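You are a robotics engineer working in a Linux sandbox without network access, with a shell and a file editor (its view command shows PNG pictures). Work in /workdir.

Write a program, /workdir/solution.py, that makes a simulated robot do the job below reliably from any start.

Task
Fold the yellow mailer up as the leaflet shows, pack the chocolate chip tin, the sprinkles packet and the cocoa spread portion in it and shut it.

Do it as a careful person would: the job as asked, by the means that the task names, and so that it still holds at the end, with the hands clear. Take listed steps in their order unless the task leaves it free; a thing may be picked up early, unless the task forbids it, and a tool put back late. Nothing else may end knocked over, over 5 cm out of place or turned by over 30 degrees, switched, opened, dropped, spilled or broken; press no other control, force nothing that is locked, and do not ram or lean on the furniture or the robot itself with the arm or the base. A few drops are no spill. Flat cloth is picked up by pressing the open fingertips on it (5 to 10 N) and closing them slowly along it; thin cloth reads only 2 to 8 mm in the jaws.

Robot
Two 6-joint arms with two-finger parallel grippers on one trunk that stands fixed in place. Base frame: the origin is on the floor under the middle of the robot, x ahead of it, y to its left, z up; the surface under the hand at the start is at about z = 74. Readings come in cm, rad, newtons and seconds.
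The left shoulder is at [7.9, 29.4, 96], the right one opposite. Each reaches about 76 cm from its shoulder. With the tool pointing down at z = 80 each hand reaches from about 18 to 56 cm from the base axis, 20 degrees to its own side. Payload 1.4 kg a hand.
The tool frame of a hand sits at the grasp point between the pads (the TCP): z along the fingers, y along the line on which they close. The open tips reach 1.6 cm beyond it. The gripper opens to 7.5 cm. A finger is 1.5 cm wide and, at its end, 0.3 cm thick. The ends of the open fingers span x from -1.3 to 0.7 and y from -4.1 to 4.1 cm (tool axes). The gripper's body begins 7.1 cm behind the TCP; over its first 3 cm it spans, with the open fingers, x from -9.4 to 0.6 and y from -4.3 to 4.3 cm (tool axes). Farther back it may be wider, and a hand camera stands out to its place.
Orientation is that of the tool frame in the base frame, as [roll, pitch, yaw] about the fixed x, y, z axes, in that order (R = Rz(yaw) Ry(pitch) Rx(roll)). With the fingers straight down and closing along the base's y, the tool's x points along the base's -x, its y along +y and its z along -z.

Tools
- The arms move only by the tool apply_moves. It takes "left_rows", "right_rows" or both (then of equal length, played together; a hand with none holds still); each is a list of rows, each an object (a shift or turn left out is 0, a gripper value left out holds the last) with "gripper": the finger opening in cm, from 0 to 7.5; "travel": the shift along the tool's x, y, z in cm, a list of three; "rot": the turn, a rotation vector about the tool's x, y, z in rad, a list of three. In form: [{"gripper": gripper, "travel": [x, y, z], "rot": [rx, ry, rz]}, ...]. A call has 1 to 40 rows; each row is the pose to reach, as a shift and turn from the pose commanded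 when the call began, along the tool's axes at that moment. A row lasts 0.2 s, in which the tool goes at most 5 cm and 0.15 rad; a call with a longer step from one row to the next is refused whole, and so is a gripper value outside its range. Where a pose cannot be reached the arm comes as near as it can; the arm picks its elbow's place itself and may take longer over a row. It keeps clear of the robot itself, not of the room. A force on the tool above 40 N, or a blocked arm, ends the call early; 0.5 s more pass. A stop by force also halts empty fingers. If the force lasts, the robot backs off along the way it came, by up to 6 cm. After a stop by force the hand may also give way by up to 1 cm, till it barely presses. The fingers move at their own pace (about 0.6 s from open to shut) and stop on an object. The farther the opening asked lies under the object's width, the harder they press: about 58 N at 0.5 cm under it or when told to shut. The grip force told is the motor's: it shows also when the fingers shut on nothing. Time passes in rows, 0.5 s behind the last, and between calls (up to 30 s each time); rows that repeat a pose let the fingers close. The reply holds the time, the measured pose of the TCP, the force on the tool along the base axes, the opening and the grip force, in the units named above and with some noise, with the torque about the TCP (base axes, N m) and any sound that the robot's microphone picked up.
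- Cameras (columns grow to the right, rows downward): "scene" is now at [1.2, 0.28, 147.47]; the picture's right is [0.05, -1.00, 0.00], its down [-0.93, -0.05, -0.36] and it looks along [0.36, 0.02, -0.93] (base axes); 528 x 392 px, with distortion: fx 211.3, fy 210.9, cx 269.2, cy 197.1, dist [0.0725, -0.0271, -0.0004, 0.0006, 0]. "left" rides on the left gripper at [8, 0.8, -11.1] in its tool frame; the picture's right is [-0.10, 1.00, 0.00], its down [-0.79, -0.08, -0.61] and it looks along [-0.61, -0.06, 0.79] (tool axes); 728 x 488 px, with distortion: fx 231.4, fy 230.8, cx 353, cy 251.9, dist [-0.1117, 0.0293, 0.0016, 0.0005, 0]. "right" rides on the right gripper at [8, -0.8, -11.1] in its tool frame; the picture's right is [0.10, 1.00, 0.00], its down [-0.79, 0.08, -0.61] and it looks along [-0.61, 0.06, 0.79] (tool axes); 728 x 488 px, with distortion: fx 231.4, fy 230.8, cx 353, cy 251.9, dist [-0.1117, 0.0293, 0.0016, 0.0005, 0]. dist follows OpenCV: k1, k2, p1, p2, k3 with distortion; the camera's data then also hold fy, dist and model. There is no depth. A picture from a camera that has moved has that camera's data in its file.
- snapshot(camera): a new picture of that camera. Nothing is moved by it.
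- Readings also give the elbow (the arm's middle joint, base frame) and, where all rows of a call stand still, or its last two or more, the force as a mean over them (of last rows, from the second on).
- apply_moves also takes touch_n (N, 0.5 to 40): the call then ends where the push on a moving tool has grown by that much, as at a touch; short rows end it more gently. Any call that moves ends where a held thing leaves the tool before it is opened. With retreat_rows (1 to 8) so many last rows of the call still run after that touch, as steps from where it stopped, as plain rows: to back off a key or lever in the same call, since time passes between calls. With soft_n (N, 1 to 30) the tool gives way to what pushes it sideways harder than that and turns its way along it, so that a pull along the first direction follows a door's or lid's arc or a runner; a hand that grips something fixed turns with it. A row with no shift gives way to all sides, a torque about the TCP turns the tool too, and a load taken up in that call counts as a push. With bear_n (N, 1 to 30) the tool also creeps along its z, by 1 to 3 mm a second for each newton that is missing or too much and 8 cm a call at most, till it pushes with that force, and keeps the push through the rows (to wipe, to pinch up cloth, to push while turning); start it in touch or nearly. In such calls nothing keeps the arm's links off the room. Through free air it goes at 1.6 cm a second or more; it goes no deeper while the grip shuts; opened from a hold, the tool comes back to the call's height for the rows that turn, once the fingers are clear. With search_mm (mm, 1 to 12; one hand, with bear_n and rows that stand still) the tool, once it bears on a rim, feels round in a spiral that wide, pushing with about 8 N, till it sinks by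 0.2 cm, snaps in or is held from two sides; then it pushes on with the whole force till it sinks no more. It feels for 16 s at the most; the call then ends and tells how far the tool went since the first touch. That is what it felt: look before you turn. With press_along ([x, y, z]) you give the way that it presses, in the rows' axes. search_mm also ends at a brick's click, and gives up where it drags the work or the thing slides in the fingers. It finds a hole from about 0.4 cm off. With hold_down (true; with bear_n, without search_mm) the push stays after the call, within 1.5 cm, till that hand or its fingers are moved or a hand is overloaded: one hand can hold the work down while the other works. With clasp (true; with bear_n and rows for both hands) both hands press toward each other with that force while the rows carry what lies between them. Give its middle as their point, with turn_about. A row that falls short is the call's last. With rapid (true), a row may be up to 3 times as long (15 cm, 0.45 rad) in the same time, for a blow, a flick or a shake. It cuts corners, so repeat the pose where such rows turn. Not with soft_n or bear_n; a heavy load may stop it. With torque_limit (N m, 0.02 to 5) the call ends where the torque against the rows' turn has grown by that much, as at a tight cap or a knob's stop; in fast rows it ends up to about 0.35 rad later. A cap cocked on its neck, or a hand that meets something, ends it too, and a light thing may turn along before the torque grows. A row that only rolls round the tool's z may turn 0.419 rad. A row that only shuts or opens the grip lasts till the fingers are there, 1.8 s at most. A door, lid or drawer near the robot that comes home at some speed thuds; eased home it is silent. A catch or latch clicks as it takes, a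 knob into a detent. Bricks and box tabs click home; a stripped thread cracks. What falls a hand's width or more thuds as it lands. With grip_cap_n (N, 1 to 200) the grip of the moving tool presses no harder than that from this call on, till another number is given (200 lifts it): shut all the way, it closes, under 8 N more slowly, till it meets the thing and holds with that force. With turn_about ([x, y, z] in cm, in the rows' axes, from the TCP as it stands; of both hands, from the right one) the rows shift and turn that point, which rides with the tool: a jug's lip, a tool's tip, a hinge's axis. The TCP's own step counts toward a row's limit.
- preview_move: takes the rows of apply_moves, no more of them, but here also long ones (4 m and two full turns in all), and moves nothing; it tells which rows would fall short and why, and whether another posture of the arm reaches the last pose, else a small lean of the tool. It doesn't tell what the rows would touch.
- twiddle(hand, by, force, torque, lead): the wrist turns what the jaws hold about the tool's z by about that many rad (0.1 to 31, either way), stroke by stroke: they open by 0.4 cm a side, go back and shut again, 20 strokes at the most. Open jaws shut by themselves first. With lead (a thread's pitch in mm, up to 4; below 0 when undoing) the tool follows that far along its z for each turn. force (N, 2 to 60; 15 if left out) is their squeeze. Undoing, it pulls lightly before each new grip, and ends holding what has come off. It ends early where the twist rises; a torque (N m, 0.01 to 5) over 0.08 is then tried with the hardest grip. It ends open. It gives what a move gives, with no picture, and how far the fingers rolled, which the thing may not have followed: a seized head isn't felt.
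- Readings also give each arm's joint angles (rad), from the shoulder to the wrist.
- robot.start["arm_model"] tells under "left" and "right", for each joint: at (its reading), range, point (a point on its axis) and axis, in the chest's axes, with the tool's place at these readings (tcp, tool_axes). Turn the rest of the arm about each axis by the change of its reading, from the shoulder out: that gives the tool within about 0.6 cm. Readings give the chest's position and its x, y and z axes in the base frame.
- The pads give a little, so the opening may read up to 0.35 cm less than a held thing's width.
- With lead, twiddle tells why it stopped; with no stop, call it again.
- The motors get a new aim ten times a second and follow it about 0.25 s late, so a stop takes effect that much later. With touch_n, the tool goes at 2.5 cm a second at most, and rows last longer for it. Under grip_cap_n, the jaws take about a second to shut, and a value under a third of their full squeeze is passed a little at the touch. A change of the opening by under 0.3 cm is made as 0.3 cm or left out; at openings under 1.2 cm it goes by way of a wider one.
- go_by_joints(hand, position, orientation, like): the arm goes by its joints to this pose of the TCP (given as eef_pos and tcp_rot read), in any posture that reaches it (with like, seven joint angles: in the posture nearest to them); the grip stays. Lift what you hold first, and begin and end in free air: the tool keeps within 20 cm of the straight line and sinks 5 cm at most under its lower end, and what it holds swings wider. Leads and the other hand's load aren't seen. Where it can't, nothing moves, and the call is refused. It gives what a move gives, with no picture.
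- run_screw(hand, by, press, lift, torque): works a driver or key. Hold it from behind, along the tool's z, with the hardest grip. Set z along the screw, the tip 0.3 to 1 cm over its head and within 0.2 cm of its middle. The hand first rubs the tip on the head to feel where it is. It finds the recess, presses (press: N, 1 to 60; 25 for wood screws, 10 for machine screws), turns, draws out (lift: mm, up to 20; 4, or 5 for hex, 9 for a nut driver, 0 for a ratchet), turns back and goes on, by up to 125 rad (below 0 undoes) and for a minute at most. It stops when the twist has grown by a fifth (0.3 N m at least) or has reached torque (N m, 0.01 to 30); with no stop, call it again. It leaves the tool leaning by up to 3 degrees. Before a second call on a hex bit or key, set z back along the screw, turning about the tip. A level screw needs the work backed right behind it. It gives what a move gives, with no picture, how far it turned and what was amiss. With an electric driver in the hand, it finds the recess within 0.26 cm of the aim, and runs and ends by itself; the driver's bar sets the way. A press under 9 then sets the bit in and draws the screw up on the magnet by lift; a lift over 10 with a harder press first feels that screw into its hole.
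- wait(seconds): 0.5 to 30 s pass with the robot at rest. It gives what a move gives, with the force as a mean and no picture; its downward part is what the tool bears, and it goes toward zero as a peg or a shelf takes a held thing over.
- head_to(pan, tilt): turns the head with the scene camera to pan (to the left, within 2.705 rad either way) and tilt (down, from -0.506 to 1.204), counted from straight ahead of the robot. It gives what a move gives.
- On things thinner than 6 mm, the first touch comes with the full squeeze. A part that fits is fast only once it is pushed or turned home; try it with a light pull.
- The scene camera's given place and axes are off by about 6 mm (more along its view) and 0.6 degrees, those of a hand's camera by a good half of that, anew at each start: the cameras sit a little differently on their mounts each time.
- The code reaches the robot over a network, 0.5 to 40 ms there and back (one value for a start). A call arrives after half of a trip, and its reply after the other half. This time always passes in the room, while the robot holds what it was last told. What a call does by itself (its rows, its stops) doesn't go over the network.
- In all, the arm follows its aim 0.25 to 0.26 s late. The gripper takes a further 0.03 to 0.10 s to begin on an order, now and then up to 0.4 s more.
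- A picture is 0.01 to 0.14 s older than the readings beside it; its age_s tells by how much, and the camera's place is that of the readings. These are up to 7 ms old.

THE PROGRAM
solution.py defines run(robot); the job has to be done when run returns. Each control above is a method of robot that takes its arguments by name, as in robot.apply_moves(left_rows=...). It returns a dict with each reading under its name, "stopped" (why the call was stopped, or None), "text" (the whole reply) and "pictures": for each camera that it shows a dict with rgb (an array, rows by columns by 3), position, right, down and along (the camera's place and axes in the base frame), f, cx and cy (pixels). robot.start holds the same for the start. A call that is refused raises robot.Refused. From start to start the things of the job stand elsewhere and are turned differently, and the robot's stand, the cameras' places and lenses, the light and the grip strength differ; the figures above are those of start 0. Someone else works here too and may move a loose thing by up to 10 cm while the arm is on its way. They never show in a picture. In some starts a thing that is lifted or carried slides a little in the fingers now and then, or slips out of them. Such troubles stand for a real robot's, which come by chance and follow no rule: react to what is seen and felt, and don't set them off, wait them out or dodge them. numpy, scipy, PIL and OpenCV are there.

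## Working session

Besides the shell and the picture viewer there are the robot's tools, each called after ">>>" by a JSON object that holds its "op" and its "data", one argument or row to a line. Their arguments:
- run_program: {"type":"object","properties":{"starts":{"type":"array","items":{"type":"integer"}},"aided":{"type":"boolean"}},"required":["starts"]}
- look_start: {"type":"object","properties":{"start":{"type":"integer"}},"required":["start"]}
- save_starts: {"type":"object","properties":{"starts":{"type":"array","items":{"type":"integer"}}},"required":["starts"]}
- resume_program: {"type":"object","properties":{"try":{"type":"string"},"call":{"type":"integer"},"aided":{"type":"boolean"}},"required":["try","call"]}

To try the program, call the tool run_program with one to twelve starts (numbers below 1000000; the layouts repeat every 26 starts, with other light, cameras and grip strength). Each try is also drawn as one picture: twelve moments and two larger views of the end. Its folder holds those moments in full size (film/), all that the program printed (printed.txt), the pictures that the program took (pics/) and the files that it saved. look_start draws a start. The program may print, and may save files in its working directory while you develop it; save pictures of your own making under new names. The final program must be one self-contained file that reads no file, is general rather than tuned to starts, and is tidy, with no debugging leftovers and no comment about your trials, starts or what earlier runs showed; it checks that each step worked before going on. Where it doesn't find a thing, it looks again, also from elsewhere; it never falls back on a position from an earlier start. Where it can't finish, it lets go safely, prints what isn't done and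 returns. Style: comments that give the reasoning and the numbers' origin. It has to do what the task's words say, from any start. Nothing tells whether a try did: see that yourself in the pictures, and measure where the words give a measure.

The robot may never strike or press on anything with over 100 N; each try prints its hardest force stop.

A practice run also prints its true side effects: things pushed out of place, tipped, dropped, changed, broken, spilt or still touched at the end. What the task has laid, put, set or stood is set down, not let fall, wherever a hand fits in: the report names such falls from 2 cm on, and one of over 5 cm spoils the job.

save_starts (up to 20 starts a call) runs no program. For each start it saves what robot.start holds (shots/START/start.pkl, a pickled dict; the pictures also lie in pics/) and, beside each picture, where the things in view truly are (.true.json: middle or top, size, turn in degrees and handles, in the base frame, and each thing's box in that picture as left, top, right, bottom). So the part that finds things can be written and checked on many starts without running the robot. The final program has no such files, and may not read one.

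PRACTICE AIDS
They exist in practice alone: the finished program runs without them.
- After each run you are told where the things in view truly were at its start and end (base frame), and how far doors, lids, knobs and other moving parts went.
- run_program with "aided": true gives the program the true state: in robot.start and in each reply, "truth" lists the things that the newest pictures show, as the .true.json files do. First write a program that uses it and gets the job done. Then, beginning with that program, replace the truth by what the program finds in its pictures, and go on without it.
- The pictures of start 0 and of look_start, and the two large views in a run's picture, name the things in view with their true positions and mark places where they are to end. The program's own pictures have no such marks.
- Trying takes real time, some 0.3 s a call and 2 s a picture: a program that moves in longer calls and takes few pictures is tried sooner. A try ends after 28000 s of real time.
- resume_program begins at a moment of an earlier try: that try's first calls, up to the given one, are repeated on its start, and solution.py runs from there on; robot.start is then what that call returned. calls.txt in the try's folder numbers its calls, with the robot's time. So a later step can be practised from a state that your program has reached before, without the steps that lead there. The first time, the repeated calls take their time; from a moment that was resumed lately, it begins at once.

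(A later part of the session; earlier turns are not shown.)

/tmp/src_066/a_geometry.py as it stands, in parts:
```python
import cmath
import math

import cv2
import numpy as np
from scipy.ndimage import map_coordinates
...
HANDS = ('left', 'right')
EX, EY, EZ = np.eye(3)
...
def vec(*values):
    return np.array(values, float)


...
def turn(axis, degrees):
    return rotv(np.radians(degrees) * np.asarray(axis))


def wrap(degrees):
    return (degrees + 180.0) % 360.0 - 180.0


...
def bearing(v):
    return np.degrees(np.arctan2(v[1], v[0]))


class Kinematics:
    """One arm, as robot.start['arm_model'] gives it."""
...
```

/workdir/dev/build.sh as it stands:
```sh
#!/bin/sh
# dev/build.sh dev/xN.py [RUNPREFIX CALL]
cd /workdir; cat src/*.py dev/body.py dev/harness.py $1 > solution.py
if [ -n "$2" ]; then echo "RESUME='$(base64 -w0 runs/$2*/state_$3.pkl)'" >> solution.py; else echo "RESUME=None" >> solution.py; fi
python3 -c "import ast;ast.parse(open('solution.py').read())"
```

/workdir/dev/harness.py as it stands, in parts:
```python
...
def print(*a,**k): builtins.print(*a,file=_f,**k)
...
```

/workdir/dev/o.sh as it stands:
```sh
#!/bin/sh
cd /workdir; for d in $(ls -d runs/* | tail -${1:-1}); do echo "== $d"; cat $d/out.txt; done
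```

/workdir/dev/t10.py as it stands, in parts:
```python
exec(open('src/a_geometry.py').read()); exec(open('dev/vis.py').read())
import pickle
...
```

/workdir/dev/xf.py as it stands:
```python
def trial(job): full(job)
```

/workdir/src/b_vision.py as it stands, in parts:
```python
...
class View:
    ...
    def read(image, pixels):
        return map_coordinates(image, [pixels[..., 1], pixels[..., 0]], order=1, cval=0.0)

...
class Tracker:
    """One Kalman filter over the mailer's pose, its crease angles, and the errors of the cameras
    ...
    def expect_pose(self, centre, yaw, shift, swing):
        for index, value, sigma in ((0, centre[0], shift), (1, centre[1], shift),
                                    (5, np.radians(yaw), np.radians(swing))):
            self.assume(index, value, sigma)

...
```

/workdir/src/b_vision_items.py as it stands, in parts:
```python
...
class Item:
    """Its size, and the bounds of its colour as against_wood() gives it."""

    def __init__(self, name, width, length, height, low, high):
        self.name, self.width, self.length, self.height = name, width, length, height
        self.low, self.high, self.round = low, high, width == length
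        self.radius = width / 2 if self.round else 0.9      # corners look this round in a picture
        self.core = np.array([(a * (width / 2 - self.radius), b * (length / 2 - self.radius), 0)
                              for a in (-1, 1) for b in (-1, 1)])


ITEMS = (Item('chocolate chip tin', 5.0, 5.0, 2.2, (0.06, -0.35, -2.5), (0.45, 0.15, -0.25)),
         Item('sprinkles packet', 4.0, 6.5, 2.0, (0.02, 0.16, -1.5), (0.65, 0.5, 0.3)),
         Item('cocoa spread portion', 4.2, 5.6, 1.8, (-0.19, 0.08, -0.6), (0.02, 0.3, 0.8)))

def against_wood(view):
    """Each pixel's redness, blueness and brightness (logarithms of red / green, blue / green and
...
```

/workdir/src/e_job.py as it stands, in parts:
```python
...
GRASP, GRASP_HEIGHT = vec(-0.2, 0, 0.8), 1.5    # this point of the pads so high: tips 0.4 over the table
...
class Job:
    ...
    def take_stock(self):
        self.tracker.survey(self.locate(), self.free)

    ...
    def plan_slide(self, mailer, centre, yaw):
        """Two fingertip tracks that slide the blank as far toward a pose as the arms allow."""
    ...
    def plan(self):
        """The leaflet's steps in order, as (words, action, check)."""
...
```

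```bash
cd /workdir && python3 - <<'E'
s=open('src/a_geometry.py').read().replace("import math\n\n","import math\nfrom functools import partial\n\n"); open('src/a_geometry.py','w').write(s)
s=open('src/b_vision_items.py').read()
s=s.replace('"""Its size, and the bounds of its colour as against_wood() gives it."""','"""Its place in the box\'s row, its size, and the bounds of its colour (see against_wood)."""').replace("name, width, length, height, low, high):\n        self.name, self.width, self.length, self.height = name, width","name, slot, width, length, height, low, high):\n        self.name, self.slot, self.width, self.length, self.height = name, slot, width")
s=s.replace("tin', 5.0","tin', 0, 5.0").replace("packet', 4.0","packet', 1, 4.0").replace("portion', 4.2","portion', -1, 4.2")
open('src/b_vision_items.py','w').write(s)
E
cat > dev/mock.py <<'E'
# smoke test: python3 dev/mock.py START..   (kinematic robot, vision stubbed)
import pickle,glob,json,sys,traceback
for f in sorted(glob.glob('src/*.py')): exec(compile(open(f).read(),f,'exec'))
class R:
    class Refused(Exception): pass
    def __init__(s,n):
        s.start=pickle.load(open(f'shots/{n}/start.pkl','rb')); s.r=dict(s.start,text='click click',stopped=None); s.n=0; s.w=None
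    def apply_moves(s,**k):
        s.n+=1
        for h in HANDS:
            if h+'_rows' in k:
                q=np.zeros(7); q[Kinematics.JOINTS]=job.arms.goal[h]; s.r[h+'_joint angles']=q
                assert all(0<=r.get('gripper',0)<=7.5 for r in k[h+'_rows'])
                s.r[h+'_width']=max(k[h+'_rows'][-1].get('gripper',s.r[h+'_width']),s.w or 0)
        return s.r
    def snapshot(s,camera): return s.start
    def wait(s,**k): return s.r
Tracker.fit=Tracker.survey=Tracker.find_fingertips=lambda *a:None
for n in sys.argv[1:]:
    tr={x['name']:x for f in glob.glob(f'shots/{n}/pics/*.true.json') for x in (lambda j:j if isinstance(j,list) else j['things'])(json.load(open(f)))}
    where={it.name:(vec(*tr[it.name]['centre'][:2],74),tr[it.name]['yaw']) for it in ITEMS}
    search_mailer=lambda v,m,y:(m,1); find_item=lambda v,it,*a:where[it.name]
    job=Job(R(n)); out=[]
    def slide(c,y,f=job.slide):
        p=job.plan_slide(job.mailer,c,y); f(c,y); (a,_),(b,_)=p.values(); d=bearing(a[-1]-b[-1])-bearing(a[0]-b[0]); m=job.mailer
        job.tracker.expect_pose(a[-1]+turn(EZ,d)@(m.centre-a[0]),m.yaw+d,1,1); out.append('s')
    def bg(it,p,y,tp,f=job.best_grasp):
        r=f(it,p,y,tp)
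        if sys._getframe(1).f_code.co_name=='pick_up' and r: job.robot.w=r[3]; job.cur=(it,y-r[2]); out.append(f'{it.name[:4]}:{r[1]}/{wrap(r[2]):.0f}/{r[3]}')
        return r
    def sd(h,aim,z,f=job.set_down):
        f(h,aim,z); p=aim.p+aim.axes@GRASP; where[job.cur[0].name]=(vec(*p[:2],74),job.cur[1]+bearing(-aim.axes[:,0])); job.robot.w=None; out.append(f'>{p[0]:.0f},{p[1]:.0f}')
    job.slide,job.best_grasp,job.set_down=slide,bg,sd
    for i,(w,act,done) in enumerate(job.plan()):
        try:
            if not done(): act()
            if i==0: m=tr['yellow mailer']; job.tracker.expect_pose(m['centre'],m['yaw'],1,1)
            job.take_stock()
        except Failed as e: out.append(f'\n   FAIL {w}: {e} {[f.name for f in traceback.extract_tb(e.__traceback__)][1:-1]}\n')
    print(n,round(job.edge),job.robot.n,*out)
E
time python3 dev/mock.py 14
```

```text
14 29 294 choc:30/4/5.0 >46,-41 spri:45/-45/4.0 >46,-41 coco:45/35/4.2 >36,41 s choc:30/5/5.0 >42,-0 spri:30/-15/4.0 >42,-5 coco:30/15/4.2 >42,5
real	0m13.851s
user	0m13.798s
sys	0m0.236s
```

```bash
cd /workdir && nproc; seq 0 25 | xargs -P 4 -n 7 python3 dev/mock.py 2>&1 | sed -E 's/ choc:30\/[-0-9]+\/5.0 >4[2-5],-?[0-2] .*//' | cut -c1-200; sh dev/build.sh dev/xf.py
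```

```text
2
21 30 293 choc:30/-7/5.0 >46,-41 spri:45/-24/6.5 >46,-41 s s s s
22 31 283 choc:30/-7/5.0 >39,-41 spri:30/36/4.0 >37,-41 coco:30/31/4.2 >46,41 s
23 25 290 choc:30/9/5.0 >46,-41 spri:15/-85/4.0 >38,-41 s s s
24 25 296 choc:30/-6/5.0 >46,-41 spri:45/86/4.0 >46,-41 s s s s s
25 30 279 spri:30/55/4.0 >40,-41 coco:30/-75/4.2 >43,41 s s s
0 30 290 choc:30/-3/5.0 >46,-41 spri:30/21/4.0 >46,-41 s s s
1 25 303 choc:30/6/5.0 >46,-41 spri:30/0/4.0 >46,-41 coco:30/-31/4.2 >42,41 s s s s
2 24 283 choc:30/0/5.0 >36,-41 spri:30/-7/4.0 >34,-41 coco:30/61/4.2 >39,41 s
3 29 297 choc:30/-3/5.0 >40,-41 spri:45/32/4.0 >40,-41 coco:30/21/4.2 >45,41 s s
4 25 294 choc:30/-2/5.0 >50,-41 spri:30/-60/4.0 >46,-41 coco:30/-52/4.2 >42,41 s
5 29 290 choc:30/6/5.0 >35,-41 coco:15/86/4.2 >36,41 s s s
6 35 273 choc:30/3/5.0 >40,-41 spri:30/13/4.0 >40,-41 s
7 25 300 choc:30/-5/5.0 >43,-41 spri:30/-31/4.0 >43,-41 coco:30/99/4.2 >34,41 s s s
8 26 284 choc:30/-2/5.0 >46,-41 spri:30/26/4.0 >46,-41 s
9 40 303 choc:45/2/5.0 >46,-41 spri:30/64/4.0 >46,-41 coco:45/-58/4.2 >46,41 s s s s
10 24 279 choc:30/3/5.0 >34,-41 coco:30/62/4.2 >41,41 s s s
11 31 279 choc:30/-2/5.0 >43,-41 spri:30/22/4.0 >43,-41 s s s
12 29 273 choc:30/-5/5.0 >36,-41 spri:30/-53/4.0 >36,-41 s
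13 30 290 choc:30/4/5.0 >36,-41 spri:30/-26/4.0 >35,-41 s s s
14 29 294 choc:30/4/5.0 >46,-41 spri:45/-45/4.0 >46,-41 coco:45/35/4.2 >36,41 s
15 24 294 choc:30/5/5.0 >46,-41 spri:30/50/4.0 >46,-41 coco:30/-74/4.2 >44,41 s
16 24 285 choc:30/-1/5.0 >38,-41 spri:30/27/4.0 >38,-41 s s s s s
17 30 294 choc:45/10/5.0 >35,-41 spri:30/-49/4.0 >35,-41 coco:30/-95/4.2 >38,41 s
18 30 296 choc:30/-7/5.0 >46,-41 spri:30/99/4.0 >46,-41 s s s s s
19 30 286 spri:30/-20/4.0 >46,-41 s s s s s
20 25 279 choc:30/-9/5.0 >34,-41 coco:30/32/4.2 >45,41 s s s
```

>>> {"op": "run_program", "data": {
  "starts": [14],
  "aided": true
}}

```text
start 14: the program ran to its end; ended at 617 s after 295 calls; force stops 0; side effects: none; picture: runs/068_start14/film.png
truly, at the start (base frame, cm): yellow mailer middle [41.3, 7.1, 74.1], turned -93.0 degrees; chocolate chip tin middle [46.7, -20.6, 75.1], turned -16.0 degrees; yellow mailer inside top [41.7, 7.0, 74.2], turned -93.0 degrees; sprinkles packet middle [63.5, -26.5, 75.0], turned 45.0 degrees; cocoa spread portion middle [65.9, 34.0, 74.9], turned 125.0 degrees; yellow mailer left front ear middle [33.4, 19.2, 74.1], turned to -0.0 degrees (shut 90.0, open 0.0); yellow mailer left outer wall middle [41.9, 19.6, 74.1], turned to -0.0 degrees (shut 90.0, open 0.0); yellow mailer left wall top middle [42.0, 22.9, 74.1], turned to 0.0 degrees (shut 90.0, open 0.0); yellow mailer left inner wall middle [42.2, 26.1, 74.1], turned to 0.0 degrees (shut 90.0, open 0.0); yellow mailer front wall middle [32.8, 7.4, 74.1], turned to 0.0 degrees (shut 90.0, open 0.0); yellow mailer right front ear middle [32.4, -4.4, 74.1], turned to -0.0 degrees (shut 90.0, open 0.0); yellow mailer right inner wall middle [40.5, -11.9, 74.1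], turned to 0.0 degrees (shut 90.0, open 0.0); yellow mailer right wall top middle [40.6, -8.8, 74.1], turned to 0.0 degrees (shut 90.0, open 0.0); yellow mailer right outer wall middle [40.8, -5.5, 74.1], turned to -0.0 degrees (shut 90.0, open 0.0); yellow mailer left back ear middle [50.3, 18.5, 74.1], turned to 0.0 degrees (shut 90.0, open 0.0); yellow mailer back wall middle [49.9, 6.7, 74.1], turned to -0.0 degrees (shut 90.0, open 0.0)
truly, at the end (base frame, cm): yellow mailer middle [42.8, -3.3, 74.1], turned -93.0 degrees; chocolate chip tin middle [45.9, -41.7, 75.1], turned -31.0 degrees; yellow mailer inside top [43.2, -3.3, 74.2], turned -93.0 degrees; sprinkles packet middle [37.4, -41.7, 75.0], turned 75.0 degrees; cocoa spread portion middle [46.2, 40.8, 74.9], turned 104.0 degrees; yellow mailer right inner wall middle [41.8, -22.3, 74.3], turned to 0.2 degrees (shut 90.0, open 0.0); yellow mailer right wall top middle [42.0, -19.1, 74.2], turned to 1.2 degrees (shut 90.0, open 0.0); yellow mailer right lid wing middle [49.2, -14.6, 85.7], turned to -1.2 degrees (shut 90.0, open 0.0); yellow mailer right front ear middle [38.4, -13.8, 77.2], turned to 56.8 degrees (shut 90.0, open 0.0); yellow mailer right outer wall middle [42.1, -15.9, 74.1], turned to 0.5 degrees (shut 90.0, open 0.0); yellow mailer right back ear middle [46.1, -14.2, 77.1], turned to 55.6 degrees (shut 90.0, open 0.0); yellow mailer left wall top middle [43.5, 10.1, 79.0], turned to 29.9 degrees (shut 90.0, open 0.0); hand tracker middle [65.8, -50.5, 80.2], turned -90.0 degrees; yellow mailer left inner wall middle [43.3, 7.4, 80.3], turned to 77.8 degrees (shut 90.0, open 0.0); yellow mailer left lid wing middle [50.3, 7.4, 85.7], turned to -1.4 degrees (shut 90.0, open 0.0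); red tracker dock middle [65.8, -50.5, 76.9], turned -90.0 degrees
truly, parts that move: yellow mailer left front ear turns from 90 (shut) to 0 (open) degrees: -0 at the start, -6.6 to 145.1 on the way, 85.6 at the end; yellow mailer left outer wall turns from 90 (shut) to 0 (open) degrees: -0 at the start, -0.1 to 90.5 on the way, 51.6 at the end; yellow mailer left wall top turns from 90 (shut) to 0 (open) degrees: 0 at the start, -18.7 to 69.1 on the way, 29.9 at the end; yellow mailer left inner wall turns from 90 (shut) to 0 (open) degrees: 0 at the start, 0 to 133.8 on the way, 77.8 at the end; yellow mailer front wall turns from 90 (shut) to 0 (open) degrees: 0 at the start, 0 to 141 on the way, 83.4 at the end; yellow mailer right front ear turns from 90 (shut) to 0 (open) degrees: -0 at the start, -6.6 to 151.7 on the way, 56.8 at the end; yellow mailer right inner wall turns from 90 (shut) to 0 (open) degrees: 0 at the start, 0 to 0.3 on the way, 0.2 at the end; yellow mailer right wall top turns from 90 (shut) to 0 (open) degrees: 0 at the start, -0.3 to 1.5 on the way, 1.2 at the end
```

```bash
cd /workdir; sh dev/o.sh | cut -c1-260
```

```text
== runs/068_start14
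0 #22 t43 find blank and table (41.3,7.1)-93 e0.4/1 
1 #39 t72 put chocolate chip tin aside (41.3,7.1)-93 e0.4/1   at[45.9, -41.7, 75.1] -31.0 t0
2 #56 t104 put sprinkles packet aside (41.3,7.1)-93 e0.4/1   at[37.4, -41.7, 75.0] 75.0 t0
3 #74 t136 put cocoa spread portion aside (41.3,7.1)-93 e0.4/1   at[46.2, 40.8, 74.9] 104.0 t0
4 #97 t195 fold front wall up (39.9,0.5)-90 e0.4/0 front=84/75?
5 #141 t299 fold back wall up (52.0,3.3)90 e0.6/-0 front=84? back=84?
6 #173 t356 turn front to robot (42.3,-0.5)-90 e0.4/-0 front=84/80? back=79?
7 #194 t408 fold right ears in (42.3,-0.7)-91 e0.4/0 front=84/88? fe+=87/82 back=70? be+=77?
8 #215 t457 fold left ears in (41.9,-0.5)-91 e0.4/0 fe-=83 front=84/90? fe+=87/95 be-=78/81? back=66? be+=77?
   AGAIN #257 roll and lock the left side (42.8,-1.2)-94 e0.4/-0 fe-=83 o-=52? t-=38/54 i-=75/58 front=84/81? fe+=69/92 be-=89/81? back=84? be+=62/68
9 #295 t617 roll and lock left side (42.8,-3.3)-93 e0.4/-0 fe-=86? o-=52? t-=30/48 i-=78/55 front=83? fe+=57/93 be-=86/83? back=84? be+=56/61
Traceback (most recent call last):
  File "solution.py", line 1823, in run
    try: trial(job)
  File "solution.py", line 1861, in trial
    def trial(job): full(job)
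  File "solution.py", line 1858, in full
    try: job.achieve(act2,done,tries)
  File "solution.py", line 1047, in achieve
    raise Failed(trouble)
<run_path>.Failed: it did not work
```

```bash
cd /workdir && ls && wc -l src/*.py && ls runs | tail -5
```

```text
dev
pics
runs
shots
solution.py
src
start0
v
  244 src/a_geometry.py
  356 src/b_vision.py
   69 src/b_vision_items.py
  260 src/c_motion.py
  780 src/e_job.py
 1709 total
064_start6
065_start6
066_start6
067_start14
068_start14
```

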